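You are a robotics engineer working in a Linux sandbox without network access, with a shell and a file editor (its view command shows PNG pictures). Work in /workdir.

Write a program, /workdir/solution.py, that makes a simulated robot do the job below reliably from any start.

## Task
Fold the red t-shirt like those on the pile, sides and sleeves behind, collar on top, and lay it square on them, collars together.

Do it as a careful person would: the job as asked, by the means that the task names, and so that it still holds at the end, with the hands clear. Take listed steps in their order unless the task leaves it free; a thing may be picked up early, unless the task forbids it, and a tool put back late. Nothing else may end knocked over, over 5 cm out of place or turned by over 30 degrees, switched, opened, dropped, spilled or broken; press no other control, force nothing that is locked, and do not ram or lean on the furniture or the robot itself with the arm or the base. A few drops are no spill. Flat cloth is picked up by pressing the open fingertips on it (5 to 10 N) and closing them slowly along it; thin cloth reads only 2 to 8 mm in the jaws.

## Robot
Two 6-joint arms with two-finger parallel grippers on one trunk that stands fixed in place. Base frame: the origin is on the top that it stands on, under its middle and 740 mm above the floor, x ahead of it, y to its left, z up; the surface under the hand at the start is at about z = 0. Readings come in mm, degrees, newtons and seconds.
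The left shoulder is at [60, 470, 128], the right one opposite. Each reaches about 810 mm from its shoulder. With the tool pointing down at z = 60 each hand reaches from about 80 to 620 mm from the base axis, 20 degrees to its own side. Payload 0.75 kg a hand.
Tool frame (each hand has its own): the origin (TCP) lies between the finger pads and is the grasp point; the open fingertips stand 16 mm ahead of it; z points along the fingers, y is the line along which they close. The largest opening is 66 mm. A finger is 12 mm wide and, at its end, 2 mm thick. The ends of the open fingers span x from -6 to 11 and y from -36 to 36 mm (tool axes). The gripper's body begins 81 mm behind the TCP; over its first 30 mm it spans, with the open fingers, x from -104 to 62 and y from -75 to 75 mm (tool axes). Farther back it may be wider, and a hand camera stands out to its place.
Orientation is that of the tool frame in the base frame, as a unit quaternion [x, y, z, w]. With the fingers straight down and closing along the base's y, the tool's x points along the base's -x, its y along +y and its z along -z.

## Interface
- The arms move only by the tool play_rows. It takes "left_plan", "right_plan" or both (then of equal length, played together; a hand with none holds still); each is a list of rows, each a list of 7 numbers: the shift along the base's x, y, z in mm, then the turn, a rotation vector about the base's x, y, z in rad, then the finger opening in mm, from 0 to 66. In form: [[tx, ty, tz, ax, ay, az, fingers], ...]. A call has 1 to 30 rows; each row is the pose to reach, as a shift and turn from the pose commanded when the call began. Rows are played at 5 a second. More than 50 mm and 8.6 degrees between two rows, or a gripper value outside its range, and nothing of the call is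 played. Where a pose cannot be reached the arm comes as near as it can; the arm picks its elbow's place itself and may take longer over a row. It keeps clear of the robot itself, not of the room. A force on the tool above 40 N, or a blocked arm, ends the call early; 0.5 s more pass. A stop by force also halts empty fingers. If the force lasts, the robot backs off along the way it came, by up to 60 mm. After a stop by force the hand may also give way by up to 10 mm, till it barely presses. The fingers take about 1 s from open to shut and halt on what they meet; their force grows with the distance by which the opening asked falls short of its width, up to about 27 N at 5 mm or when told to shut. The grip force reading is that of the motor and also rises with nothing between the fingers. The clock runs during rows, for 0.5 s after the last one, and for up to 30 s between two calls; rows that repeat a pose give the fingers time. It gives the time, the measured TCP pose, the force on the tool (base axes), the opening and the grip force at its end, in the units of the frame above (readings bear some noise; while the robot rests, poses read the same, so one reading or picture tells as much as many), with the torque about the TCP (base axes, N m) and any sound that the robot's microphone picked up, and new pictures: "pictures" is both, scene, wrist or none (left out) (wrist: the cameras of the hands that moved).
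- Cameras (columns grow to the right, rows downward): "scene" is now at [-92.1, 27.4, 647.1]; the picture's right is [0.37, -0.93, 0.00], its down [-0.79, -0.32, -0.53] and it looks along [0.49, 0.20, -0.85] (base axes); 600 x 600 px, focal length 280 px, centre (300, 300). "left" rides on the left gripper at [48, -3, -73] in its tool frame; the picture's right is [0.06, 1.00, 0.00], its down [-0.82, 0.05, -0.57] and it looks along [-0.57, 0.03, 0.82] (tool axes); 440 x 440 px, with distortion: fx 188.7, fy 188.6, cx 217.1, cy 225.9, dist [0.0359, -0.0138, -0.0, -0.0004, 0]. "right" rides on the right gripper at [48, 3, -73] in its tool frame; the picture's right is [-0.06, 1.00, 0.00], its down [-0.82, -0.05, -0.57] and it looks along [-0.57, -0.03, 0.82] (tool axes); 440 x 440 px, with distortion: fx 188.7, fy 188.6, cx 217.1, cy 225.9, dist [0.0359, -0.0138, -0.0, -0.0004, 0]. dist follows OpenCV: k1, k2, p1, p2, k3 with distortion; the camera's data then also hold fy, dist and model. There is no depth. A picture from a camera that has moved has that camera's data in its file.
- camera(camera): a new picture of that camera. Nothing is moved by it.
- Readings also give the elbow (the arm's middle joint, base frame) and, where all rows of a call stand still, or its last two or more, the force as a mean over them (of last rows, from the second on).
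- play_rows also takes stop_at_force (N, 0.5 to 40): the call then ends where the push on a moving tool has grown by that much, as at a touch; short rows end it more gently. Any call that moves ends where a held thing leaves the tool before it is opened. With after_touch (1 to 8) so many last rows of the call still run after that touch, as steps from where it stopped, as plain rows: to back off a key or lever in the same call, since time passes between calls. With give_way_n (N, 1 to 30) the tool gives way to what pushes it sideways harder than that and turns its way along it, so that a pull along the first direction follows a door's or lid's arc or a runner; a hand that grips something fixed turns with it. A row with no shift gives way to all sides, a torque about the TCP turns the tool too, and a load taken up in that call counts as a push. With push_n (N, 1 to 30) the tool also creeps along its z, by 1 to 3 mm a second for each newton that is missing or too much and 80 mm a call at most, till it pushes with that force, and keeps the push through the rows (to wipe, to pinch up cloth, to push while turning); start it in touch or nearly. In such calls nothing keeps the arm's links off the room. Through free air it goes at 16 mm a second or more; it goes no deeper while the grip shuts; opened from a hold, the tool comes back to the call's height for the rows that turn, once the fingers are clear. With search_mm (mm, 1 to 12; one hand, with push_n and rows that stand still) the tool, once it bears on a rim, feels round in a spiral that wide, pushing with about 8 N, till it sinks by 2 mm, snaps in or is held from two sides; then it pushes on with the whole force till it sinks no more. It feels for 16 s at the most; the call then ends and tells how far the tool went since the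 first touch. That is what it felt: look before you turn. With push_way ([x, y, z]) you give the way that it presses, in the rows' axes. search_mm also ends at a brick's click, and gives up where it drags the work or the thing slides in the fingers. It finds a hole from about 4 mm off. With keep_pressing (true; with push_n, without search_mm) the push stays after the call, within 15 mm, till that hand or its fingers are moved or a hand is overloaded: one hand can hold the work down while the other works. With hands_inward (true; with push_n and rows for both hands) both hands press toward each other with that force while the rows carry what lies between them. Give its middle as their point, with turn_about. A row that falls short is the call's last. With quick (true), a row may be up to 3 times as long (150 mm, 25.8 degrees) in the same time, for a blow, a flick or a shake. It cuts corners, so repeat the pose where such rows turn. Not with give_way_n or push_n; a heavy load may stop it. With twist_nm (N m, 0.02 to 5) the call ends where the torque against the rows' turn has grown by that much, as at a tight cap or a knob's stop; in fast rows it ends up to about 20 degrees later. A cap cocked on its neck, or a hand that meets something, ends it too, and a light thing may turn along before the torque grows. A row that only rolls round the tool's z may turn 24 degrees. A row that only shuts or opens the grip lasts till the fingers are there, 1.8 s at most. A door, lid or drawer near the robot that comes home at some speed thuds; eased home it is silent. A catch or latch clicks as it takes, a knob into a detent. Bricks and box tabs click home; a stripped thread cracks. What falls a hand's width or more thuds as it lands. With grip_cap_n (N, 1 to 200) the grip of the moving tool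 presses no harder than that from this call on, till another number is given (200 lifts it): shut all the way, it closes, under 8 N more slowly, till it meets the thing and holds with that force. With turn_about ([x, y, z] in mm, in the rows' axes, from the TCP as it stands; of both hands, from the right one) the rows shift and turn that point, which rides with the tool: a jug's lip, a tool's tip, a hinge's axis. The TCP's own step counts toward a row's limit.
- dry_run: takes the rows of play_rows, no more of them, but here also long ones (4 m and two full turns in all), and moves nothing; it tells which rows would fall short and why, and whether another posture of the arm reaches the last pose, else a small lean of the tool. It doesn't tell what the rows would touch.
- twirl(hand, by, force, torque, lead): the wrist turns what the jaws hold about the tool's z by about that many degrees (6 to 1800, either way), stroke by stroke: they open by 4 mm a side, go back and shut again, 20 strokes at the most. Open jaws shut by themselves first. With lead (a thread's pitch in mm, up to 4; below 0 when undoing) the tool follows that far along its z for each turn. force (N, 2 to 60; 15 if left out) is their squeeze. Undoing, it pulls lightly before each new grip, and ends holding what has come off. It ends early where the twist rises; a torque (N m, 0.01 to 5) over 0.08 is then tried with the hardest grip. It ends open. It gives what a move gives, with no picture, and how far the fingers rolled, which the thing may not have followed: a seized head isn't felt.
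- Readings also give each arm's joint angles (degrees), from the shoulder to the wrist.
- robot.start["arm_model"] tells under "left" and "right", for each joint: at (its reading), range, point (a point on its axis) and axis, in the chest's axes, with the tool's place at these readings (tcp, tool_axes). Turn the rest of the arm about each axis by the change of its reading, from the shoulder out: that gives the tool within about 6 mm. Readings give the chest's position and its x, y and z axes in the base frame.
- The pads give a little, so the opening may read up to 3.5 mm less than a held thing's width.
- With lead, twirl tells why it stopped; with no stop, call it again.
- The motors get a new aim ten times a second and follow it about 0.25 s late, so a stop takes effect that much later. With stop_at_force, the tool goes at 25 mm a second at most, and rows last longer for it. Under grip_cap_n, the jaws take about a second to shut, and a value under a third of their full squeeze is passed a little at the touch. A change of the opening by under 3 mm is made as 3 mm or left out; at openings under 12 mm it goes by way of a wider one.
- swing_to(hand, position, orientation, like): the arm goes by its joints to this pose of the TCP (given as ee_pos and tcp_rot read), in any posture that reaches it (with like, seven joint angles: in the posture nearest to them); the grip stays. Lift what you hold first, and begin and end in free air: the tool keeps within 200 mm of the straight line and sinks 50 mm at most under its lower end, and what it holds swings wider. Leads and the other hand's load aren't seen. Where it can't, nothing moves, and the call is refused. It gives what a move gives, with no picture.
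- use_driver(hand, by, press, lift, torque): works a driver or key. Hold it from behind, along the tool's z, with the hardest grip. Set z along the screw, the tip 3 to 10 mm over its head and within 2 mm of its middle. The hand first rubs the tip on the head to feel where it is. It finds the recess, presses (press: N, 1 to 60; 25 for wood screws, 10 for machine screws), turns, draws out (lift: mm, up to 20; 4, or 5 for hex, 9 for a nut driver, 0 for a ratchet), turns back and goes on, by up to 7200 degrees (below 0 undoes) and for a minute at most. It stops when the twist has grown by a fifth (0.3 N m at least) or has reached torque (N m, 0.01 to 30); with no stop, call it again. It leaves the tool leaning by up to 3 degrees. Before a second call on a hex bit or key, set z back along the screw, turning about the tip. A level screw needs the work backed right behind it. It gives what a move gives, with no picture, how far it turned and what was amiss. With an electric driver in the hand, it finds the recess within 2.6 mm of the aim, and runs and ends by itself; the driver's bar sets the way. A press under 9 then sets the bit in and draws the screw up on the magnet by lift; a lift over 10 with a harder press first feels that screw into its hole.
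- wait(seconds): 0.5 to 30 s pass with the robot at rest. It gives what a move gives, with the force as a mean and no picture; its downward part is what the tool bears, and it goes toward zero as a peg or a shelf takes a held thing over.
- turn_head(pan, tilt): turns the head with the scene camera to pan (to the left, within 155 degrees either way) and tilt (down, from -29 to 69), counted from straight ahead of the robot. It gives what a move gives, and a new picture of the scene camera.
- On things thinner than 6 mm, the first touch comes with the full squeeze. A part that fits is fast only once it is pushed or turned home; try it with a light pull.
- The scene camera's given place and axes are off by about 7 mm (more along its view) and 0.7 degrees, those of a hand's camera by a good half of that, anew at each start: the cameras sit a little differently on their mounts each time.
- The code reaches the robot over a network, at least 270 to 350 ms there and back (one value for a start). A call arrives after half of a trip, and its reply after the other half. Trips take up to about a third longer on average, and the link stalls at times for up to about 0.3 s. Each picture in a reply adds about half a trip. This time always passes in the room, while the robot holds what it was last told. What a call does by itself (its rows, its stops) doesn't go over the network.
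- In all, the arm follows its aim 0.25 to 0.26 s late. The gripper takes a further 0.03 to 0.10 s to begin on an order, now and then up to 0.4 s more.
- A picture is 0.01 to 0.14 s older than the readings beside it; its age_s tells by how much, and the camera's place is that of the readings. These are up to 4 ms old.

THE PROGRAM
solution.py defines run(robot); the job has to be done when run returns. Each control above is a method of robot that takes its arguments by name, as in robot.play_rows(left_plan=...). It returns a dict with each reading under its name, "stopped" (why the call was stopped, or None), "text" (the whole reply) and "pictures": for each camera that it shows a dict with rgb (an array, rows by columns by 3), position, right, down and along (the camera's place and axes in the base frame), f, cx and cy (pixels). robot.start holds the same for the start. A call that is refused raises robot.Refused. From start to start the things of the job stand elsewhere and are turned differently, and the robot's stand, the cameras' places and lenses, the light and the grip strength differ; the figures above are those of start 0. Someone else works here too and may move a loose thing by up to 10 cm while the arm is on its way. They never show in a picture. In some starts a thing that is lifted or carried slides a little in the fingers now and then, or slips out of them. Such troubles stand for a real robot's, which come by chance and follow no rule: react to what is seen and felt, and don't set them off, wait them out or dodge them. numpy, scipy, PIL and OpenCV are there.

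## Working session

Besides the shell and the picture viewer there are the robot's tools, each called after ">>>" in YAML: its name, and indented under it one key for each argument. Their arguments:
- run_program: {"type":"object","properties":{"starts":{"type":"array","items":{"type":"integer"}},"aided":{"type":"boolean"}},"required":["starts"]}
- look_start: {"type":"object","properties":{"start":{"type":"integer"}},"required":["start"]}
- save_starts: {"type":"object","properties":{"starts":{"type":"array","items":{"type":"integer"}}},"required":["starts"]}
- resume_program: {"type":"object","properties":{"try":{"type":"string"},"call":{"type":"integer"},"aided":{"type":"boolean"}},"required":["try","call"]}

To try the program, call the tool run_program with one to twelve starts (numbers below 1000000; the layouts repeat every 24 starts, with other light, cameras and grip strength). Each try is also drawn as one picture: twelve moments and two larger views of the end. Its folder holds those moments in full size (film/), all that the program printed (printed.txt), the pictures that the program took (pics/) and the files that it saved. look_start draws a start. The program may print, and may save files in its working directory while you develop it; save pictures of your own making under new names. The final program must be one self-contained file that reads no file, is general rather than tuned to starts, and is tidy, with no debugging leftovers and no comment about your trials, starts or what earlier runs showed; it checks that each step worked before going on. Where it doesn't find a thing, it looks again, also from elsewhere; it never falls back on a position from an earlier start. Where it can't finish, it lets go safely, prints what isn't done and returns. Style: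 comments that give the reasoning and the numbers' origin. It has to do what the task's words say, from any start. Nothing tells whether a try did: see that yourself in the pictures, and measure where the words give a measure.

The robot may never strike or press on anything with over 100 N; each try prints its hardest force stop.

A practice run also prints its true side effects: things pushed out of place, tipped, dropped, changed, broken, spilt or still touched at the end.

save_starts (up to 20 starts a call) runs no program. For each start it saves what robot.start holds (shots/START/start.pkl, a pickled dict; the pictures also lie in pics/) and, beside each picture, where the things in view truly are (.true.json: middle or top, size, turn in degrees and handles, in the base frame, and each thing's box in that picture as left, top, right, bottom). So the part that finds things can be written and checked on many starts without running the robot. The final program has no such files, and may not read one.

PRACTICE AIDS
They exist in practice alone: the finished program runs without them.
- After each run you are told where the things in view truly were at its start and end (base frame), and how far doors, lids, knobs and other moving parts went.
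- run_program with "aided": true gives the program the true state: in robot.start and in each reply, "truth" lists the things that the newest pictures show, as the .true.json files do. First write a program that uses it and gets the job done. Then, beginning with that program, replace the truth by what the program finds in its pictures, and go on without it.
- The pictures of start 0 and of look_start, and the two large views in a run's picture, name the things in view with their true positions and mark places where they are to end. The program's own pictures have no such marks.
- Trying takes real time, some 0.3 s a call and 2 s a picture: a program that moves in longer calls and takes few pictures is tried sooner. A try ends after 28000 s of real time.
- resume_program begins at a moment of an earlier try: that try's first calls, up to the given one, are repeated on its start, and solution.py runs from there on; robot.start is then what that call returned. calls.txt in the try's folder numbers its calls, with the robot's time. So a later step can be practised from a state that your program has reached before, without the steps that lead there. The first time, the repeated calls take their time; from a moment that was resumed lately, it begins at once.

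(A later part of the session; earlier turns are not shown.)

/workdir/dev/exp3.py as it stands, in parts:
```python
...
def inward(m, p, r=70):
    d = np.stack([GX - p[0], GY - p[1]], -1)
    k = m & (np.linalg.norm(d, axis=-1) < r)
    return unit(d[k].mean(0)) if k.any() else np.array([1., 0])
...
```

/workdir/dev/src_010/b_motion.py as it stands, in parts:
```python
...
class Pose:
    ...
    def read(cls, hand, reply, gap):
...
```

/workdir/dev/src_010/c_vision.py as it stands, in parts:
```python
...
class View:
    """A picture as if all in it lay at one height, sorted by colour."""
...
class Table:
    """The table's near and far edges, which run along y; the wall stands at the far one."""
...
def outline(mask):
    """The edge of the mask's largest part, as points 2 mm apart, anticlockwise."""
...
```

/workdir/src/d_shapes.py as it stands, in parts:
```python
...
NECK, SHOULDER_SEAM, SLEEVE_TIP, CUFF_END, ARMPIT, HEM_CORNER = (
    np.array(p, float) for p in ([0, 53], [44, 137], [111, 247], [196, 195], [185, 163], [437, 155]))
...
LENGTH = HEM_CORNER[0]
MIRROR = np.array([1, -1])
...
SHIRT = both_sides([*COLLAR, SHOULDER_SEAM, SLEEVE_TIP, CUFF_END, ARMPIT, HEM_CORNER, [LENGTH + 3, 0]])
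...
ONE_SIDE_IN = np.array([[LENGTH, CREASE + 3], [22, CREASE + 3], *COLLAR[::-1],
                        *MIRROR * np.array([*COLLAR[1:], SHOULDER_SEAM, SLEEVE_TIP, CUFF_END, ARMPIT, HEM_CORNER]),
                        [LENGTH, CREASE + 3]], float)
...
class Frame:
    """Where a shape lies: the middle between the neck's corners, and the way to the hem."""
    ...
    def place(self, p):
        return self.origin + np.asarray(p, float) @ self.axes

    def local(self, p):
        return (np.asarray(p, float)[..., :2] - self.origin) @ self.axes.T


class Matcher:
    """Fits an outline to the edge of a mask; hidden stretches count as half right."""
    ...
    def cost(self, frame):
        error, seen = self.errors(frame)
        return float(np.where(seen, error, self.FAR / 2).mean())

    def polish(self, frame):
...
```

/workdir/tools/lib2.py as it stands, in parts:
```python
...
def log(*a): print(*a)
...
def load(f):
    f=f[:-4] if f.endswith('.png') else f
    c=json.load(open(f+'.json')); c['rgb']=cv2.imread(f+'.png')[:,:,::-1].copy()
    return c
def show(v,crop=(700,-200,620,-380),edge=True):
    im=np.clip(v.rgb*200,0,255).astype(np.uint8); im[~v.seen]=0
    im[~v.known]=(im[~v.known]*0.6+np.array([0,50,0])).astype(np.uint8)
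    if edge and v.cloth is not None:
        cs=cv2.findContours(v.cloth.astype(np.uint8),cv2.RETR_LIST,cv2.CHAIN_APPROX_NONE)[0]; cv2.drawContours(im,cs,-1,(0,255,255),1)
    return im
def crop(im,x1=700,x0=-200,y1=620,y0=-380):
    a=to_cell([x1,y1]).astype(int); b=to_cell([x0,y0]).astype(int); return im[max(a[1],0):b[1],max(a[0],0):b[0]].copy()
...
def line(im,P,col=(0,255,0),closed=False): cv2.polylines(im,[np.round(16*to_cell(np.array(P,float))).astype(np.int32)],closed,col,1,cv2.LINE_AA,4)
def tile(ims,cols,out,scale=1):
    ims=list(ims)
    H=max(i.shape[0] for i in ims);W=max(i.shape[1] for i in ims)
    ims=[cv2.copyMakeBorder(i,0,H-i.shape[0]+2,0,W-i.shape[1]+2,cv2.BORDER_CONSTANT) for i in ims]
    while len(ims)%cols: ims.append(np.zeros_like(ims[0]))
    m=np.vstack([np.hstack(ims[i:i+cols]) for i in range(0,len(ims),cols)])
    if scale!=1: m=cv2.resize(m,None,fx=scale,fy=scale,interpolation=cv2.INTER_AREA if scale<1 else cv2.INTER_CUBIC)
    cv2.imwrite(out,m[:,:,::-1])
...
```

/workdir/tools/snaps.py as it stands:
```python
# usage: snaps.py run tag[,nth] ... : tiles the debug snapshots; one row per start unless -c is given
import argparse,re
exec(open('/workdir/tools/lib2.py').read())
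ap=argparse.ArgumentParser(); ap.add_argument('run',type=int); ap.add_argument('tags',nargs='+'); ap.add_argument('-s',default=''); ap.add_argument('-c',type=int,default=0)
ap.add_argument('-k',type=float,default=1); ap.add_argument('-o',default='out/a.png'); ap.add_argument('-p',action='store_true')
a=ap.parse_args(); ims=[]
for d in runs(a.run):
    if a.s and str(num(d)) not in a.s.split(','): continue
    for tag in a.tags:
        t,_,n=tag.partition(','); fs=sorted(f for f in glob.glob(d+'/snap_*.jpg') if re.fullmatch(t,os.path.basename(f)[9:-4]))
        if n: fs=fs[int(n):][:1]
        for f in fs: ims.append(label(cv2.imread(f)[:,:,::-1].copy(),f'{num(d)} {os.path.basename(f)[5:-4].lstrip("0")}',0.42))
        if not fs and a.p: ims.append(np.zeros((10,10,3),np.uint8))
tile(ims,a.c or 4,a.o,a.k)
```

View /workdir/out/a.png

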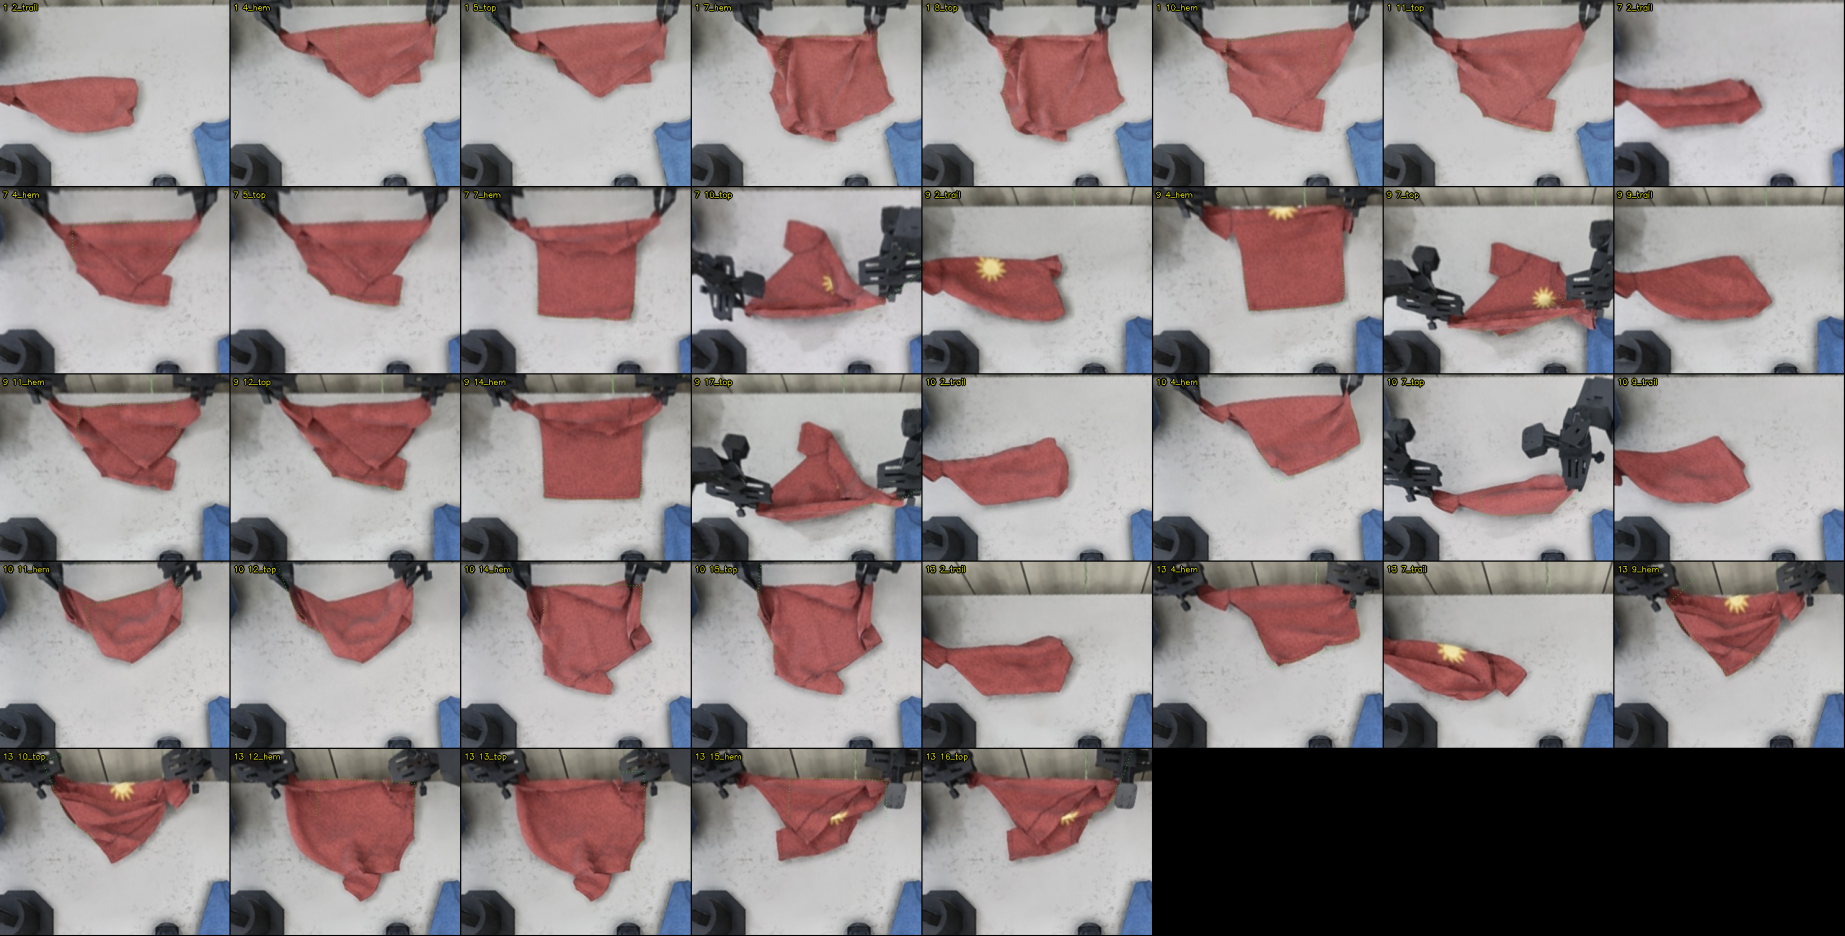

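```bash
cd /workdir; python3 tools/snaps.py 11 'hem|top|trail' -s 0,3,4,6,8,16,17 -c 8 -k 0.62; python3 tools/snaps.py 10 'trail,0' -c 8 -k 0.62 -o out/b.png; for r in 010 011; do for s in 0 1 3 4 6 7 8 9 10 13 16 17; do grep -m1 "pinch left" runs/${r}_start$s/log.txt | sed -E 's/.*\] closing (-?[0-9]+) yaw (-?[0-9]+).*/\1 \2/' | awk -v s=$s '{printf "%s:%d,%d ", s,$1,($2-$1+540)%360-180}'; done; echo; done
```

```text
0:-114,90 1:-108,90 3:-118,90 4:-118,90 6:-122,90 7:-109,90 8:-110,90 9:-128,81 10:-108,90 13:-131,90 16:-98,90 17:-93,90 
0:-114,90 1:-108,90 3:-118,90 4:-116,80 6:-126,90 7:-109,90 8:-110,71 9:-129,71 10:-108,90 13:-132,90 16:-95,90 17:-93,90 
```

View /workdir/out/a.png

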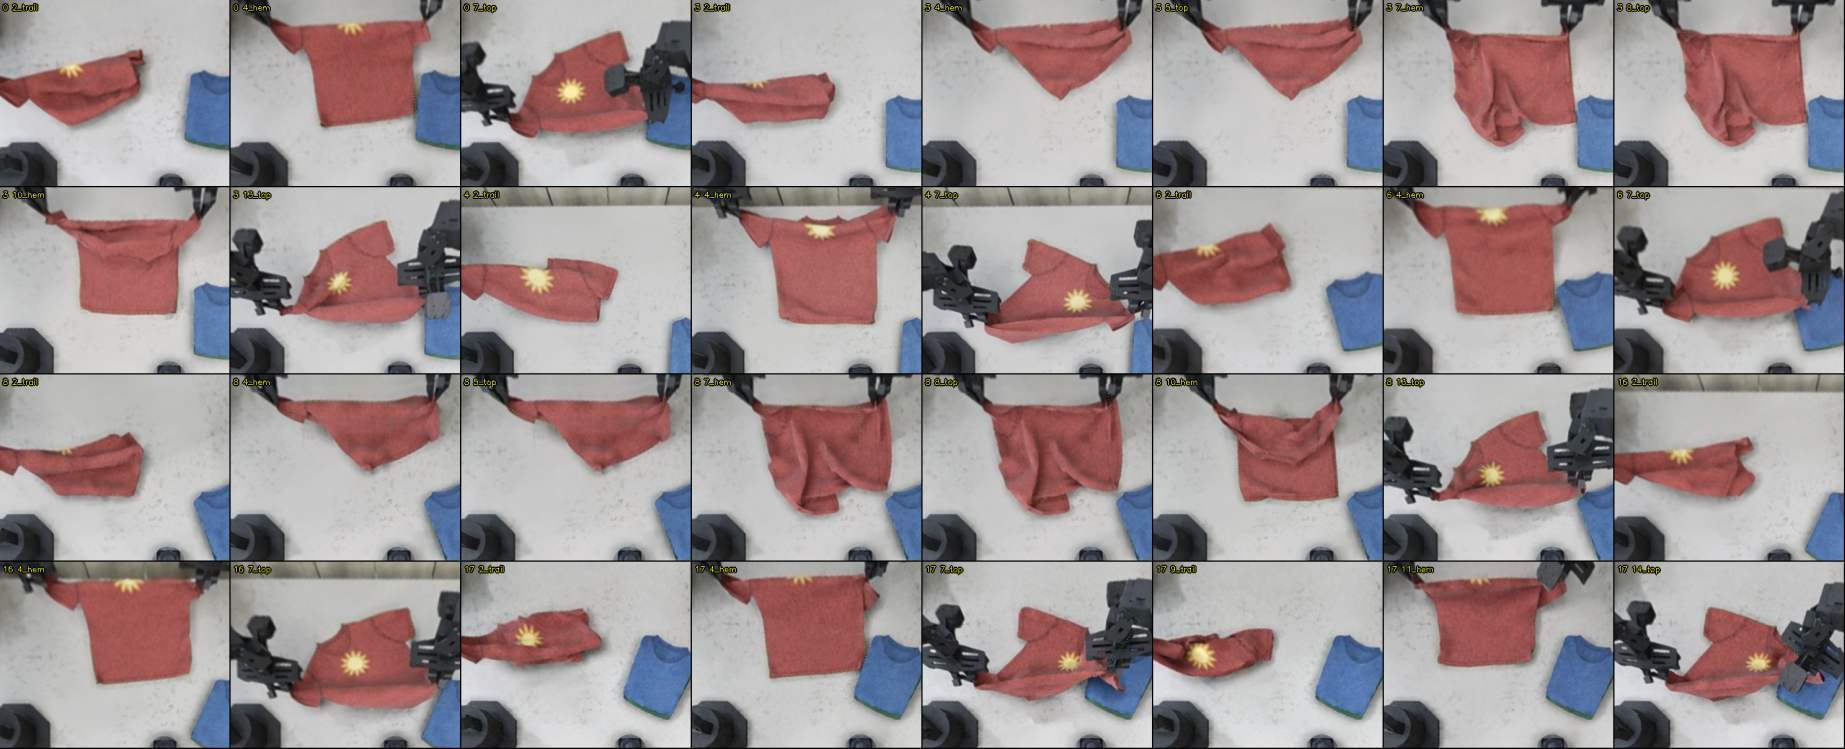

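View /workdir/out/b.png

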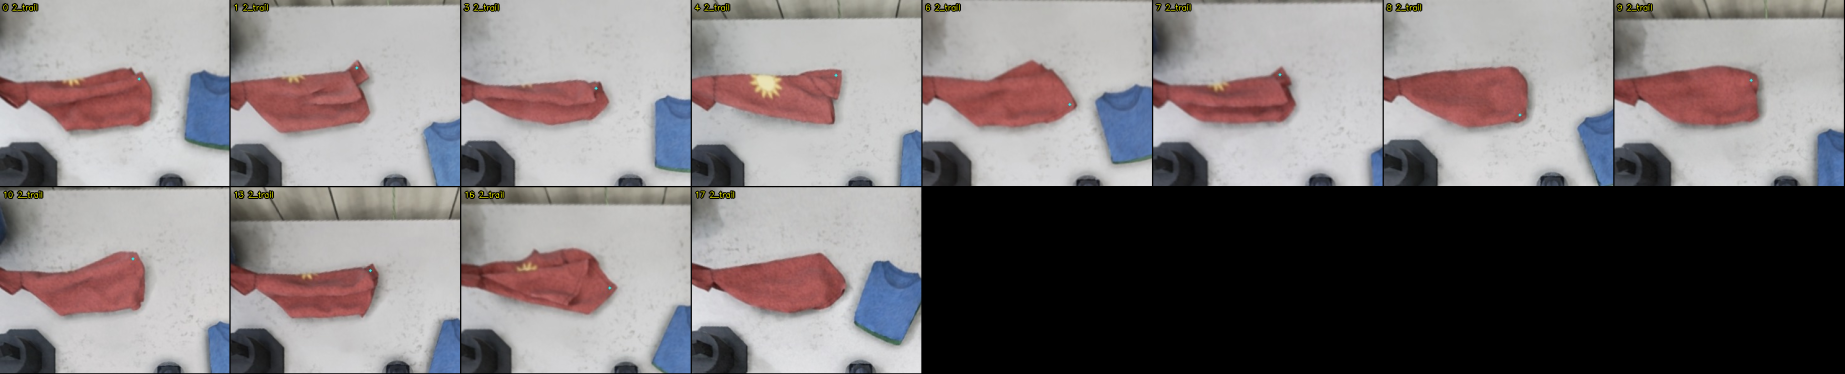

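```bash
cd /workdir; python3 - <<'E'
exec(open('tools/lib2.py').read())
OPEN=np.array([[LENGTH,40],[LENGTH+3,0],*MIRROR*np.array([HEM_CORNER,ARMPIT]),], float)
ims=[]
for s,side in ((0,-1),(3,-1),(6,-1),(8,-1),(16,-1),(4,1),(17,1)):
    d=f'runs/011_start{s}'; L=[l for l in open(d+'/log.txt') if 'one_side' in l][-1]
    import re
    n=re.findall(r'-?\d+\.?\d*',L.split('one_side')[1]); guess=Frame([float(n[0]),float(n[1])],float(n[2])); call=int(L.split('#')[1].split()[0])
    fs=sorted(glob.glob(d+'/pics/*scene.png')); tab=Table(View(load(fs[1])))
    best=None
    for f in fs[2:]:
        v=View(load(f),3,tab)
        m=Matcher(v.cloth,v.known,(ONE_SIDE_IN*[1,side])[::side]); c=m.cost(guess)
        if best is None or c<best[0]: best=(c,f,v,m)
    c,f,v,m=best
    keep=(side*m.points[:,1]<50)&(np.abs(m.points[:,1])<170); m.points,m.inward=m.points[keep],m.inward[keep]
    fr=min((m.polish(m.polish(Frame(guess.place([a,b]),guess.angle+t))) for a in(-10,10) for b in (-20,0,20) for t in (-5,5)),key=m.cost)
    e=fr.local(outline(v.cloth)); 
    cre=[(side*e[np.abs(e[:,0]-x)<6,1]).max() for x in (40,80,150,220,300,380,420)]
    print(s,os.path.basename(f),round(m.cost(fr),1),'crease',np.round(cre),'len',e[:,0].min().round(),e[:,0].max().round(),'open',[(-side*e[np.abs(e[:,0]-x)<6,1]).max().round() for x in (111,220,300,420)])
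    im=show(v,edge=False); line(im,fr.place(SHIRT),closed=True); c=fr.place([220,-side*60]); ims.append(cv2.resize(crop(im,c[0]+250,c[0]-230,c[1]+280,c[1]-280),None,fx=1.5,fy=1.5,interpolation=cv2.INTER_CUBIC))
tile(ims,4,'out/a.png')
E
python3 tools/snaps.py 11 'pinch.,-3' 'pinch.,-2' 'pinch.,-1' dragged -s 3,6,16 -c 10 -k 1.2 -o out/b.png; grep -E "pinch|dragged|halved|flap" runs/011_start3/log.txt | tail -14 | cut -c1-150
```

```text
0 034_scene.png 3.7 crease [78. 78. 71. 73. 79. 82. 85.] len 14.0 437.0 open [np.float64(252.0), np.float64(161.0), np.float64(160.0), np.float64(155.0)]
3 050_scene.png 1.8 crease [54. 59. 63. 68. 80. 87. 92.] len 4.0 455.0 open [np.float64(258.0), np.float64(162.0), np.float64(158.0), np.float64(154.0)]
6 033_scene.png 2.0 crease [85. 80. 75. 75. 71. 74. 69.] len 3.0 443.0 open [np.float64(246.0), np.float64(161.0), np.float64(159.0), np.float64(152.0)]
8 048_scene.png 4.4 crease [73. 68. 55. 59. 65. 64. 68.] len 13.0 436.0 open [np.float64(234.0), np.float64(161.0), np.float64(161.0), np.float64(148.0)]
16 034_scene.png 2.3 crease [62. 63. 62. 63. 65. 65. 65.] len 8.0 438.0 open [np.float64(253.0), np.float64(162.0), np.float64(158.0), np.float64(155.0)]
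4 031_scene.png 3.3 crease [62. 55. 54. 55. 57. 57. 62.] len 8.0 439.0 open [np.float64(249.0), np.float64(162.0), np.float64(161.0), np.float64(150.0)]
17 052_scene.png 4.5 crease [48. 44. 42. 41. 45. 48. 49.] len 6.0 437.0 open [np.float64(253.0), np.float64(167.0), np.float64(158.0), np.float64(155.0)]
144.9 #42 pinched real 1432 r [552. -98.   5.] F[5. 5. 8.] w3.1/32.6
144.9 #43 pinch left [538. 212.] closing 18 yaw -72 [0. 0.] guess [-7. -0.] shift [-11.  -2.]
153.5 #44 pinched real 1498 l [538. 210.   3.] F[ 2. -2.  9.] w3.8/9.8
157.1 #45 flap real 1528 l [297. 136.  30.] F[ 1. -2.  4.] w3.8/9.6 r [ 475. -134.   11.] F[ 9. 10. -2.] w2.9/33.8 [[471, -143, 6], [380, -186, 17], [
165.4 #48 pinch left [ 481. -131.] closing 200 yaw -70 [ 20. -37.] guess [-8. -1.] shift [-2.  5.]
169.7 #49 pinched real 1574 l [ 481. -137.   12.] F[-6.  8.  9.] w2.0/33.2
169.7 #50 pinch right [ 364. -174.] closing 200 yaw 98 [-1.  7.] guess [-7. -1.] shift [-3. -1.]
174.4 #51 pinched real 1612 r [ 368. -171.    5.] F[ 6.  5. 12.] w3.8/32.7
176.3 #52 dragged 0 real 1630 l [ 476. -101.   70.] F[ 4. -4. -6.] w2.0/32.7 r [ 353. -158.   92.] F[ 1.  1. -7.] w3.8/33.0 [[463, -127, 48], [360, -1
180.1 #53 halved real 1658 l [347. 224.  71.] F[10. -5. -2.] w2.0/33.1 r [236. 183.  47.] F[ -3. -11.   2.] w3.6/33.4 [[330, 200, 61], [243, 186, 35],
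188.1 #56 pinch left [356. 257.] closing 195 yaw -81 [ 1. -7.] guess [-8. -2.] shift [-10.   6.]
192.7 #57 pinched real 1710 l [357. 260.   4.] F[ 0. -0. 11.] w0.0/28.4
195.6 #59 pinch left [356. 257.] closing 195 yaw -81 [ 1. -7.] guess [-9.  1.] shift [-3. 11.]
199.6 #60 pinched real 1753 l [366. 261.  20.] F[ 1. -1.  6.] w0.0/26.2
```

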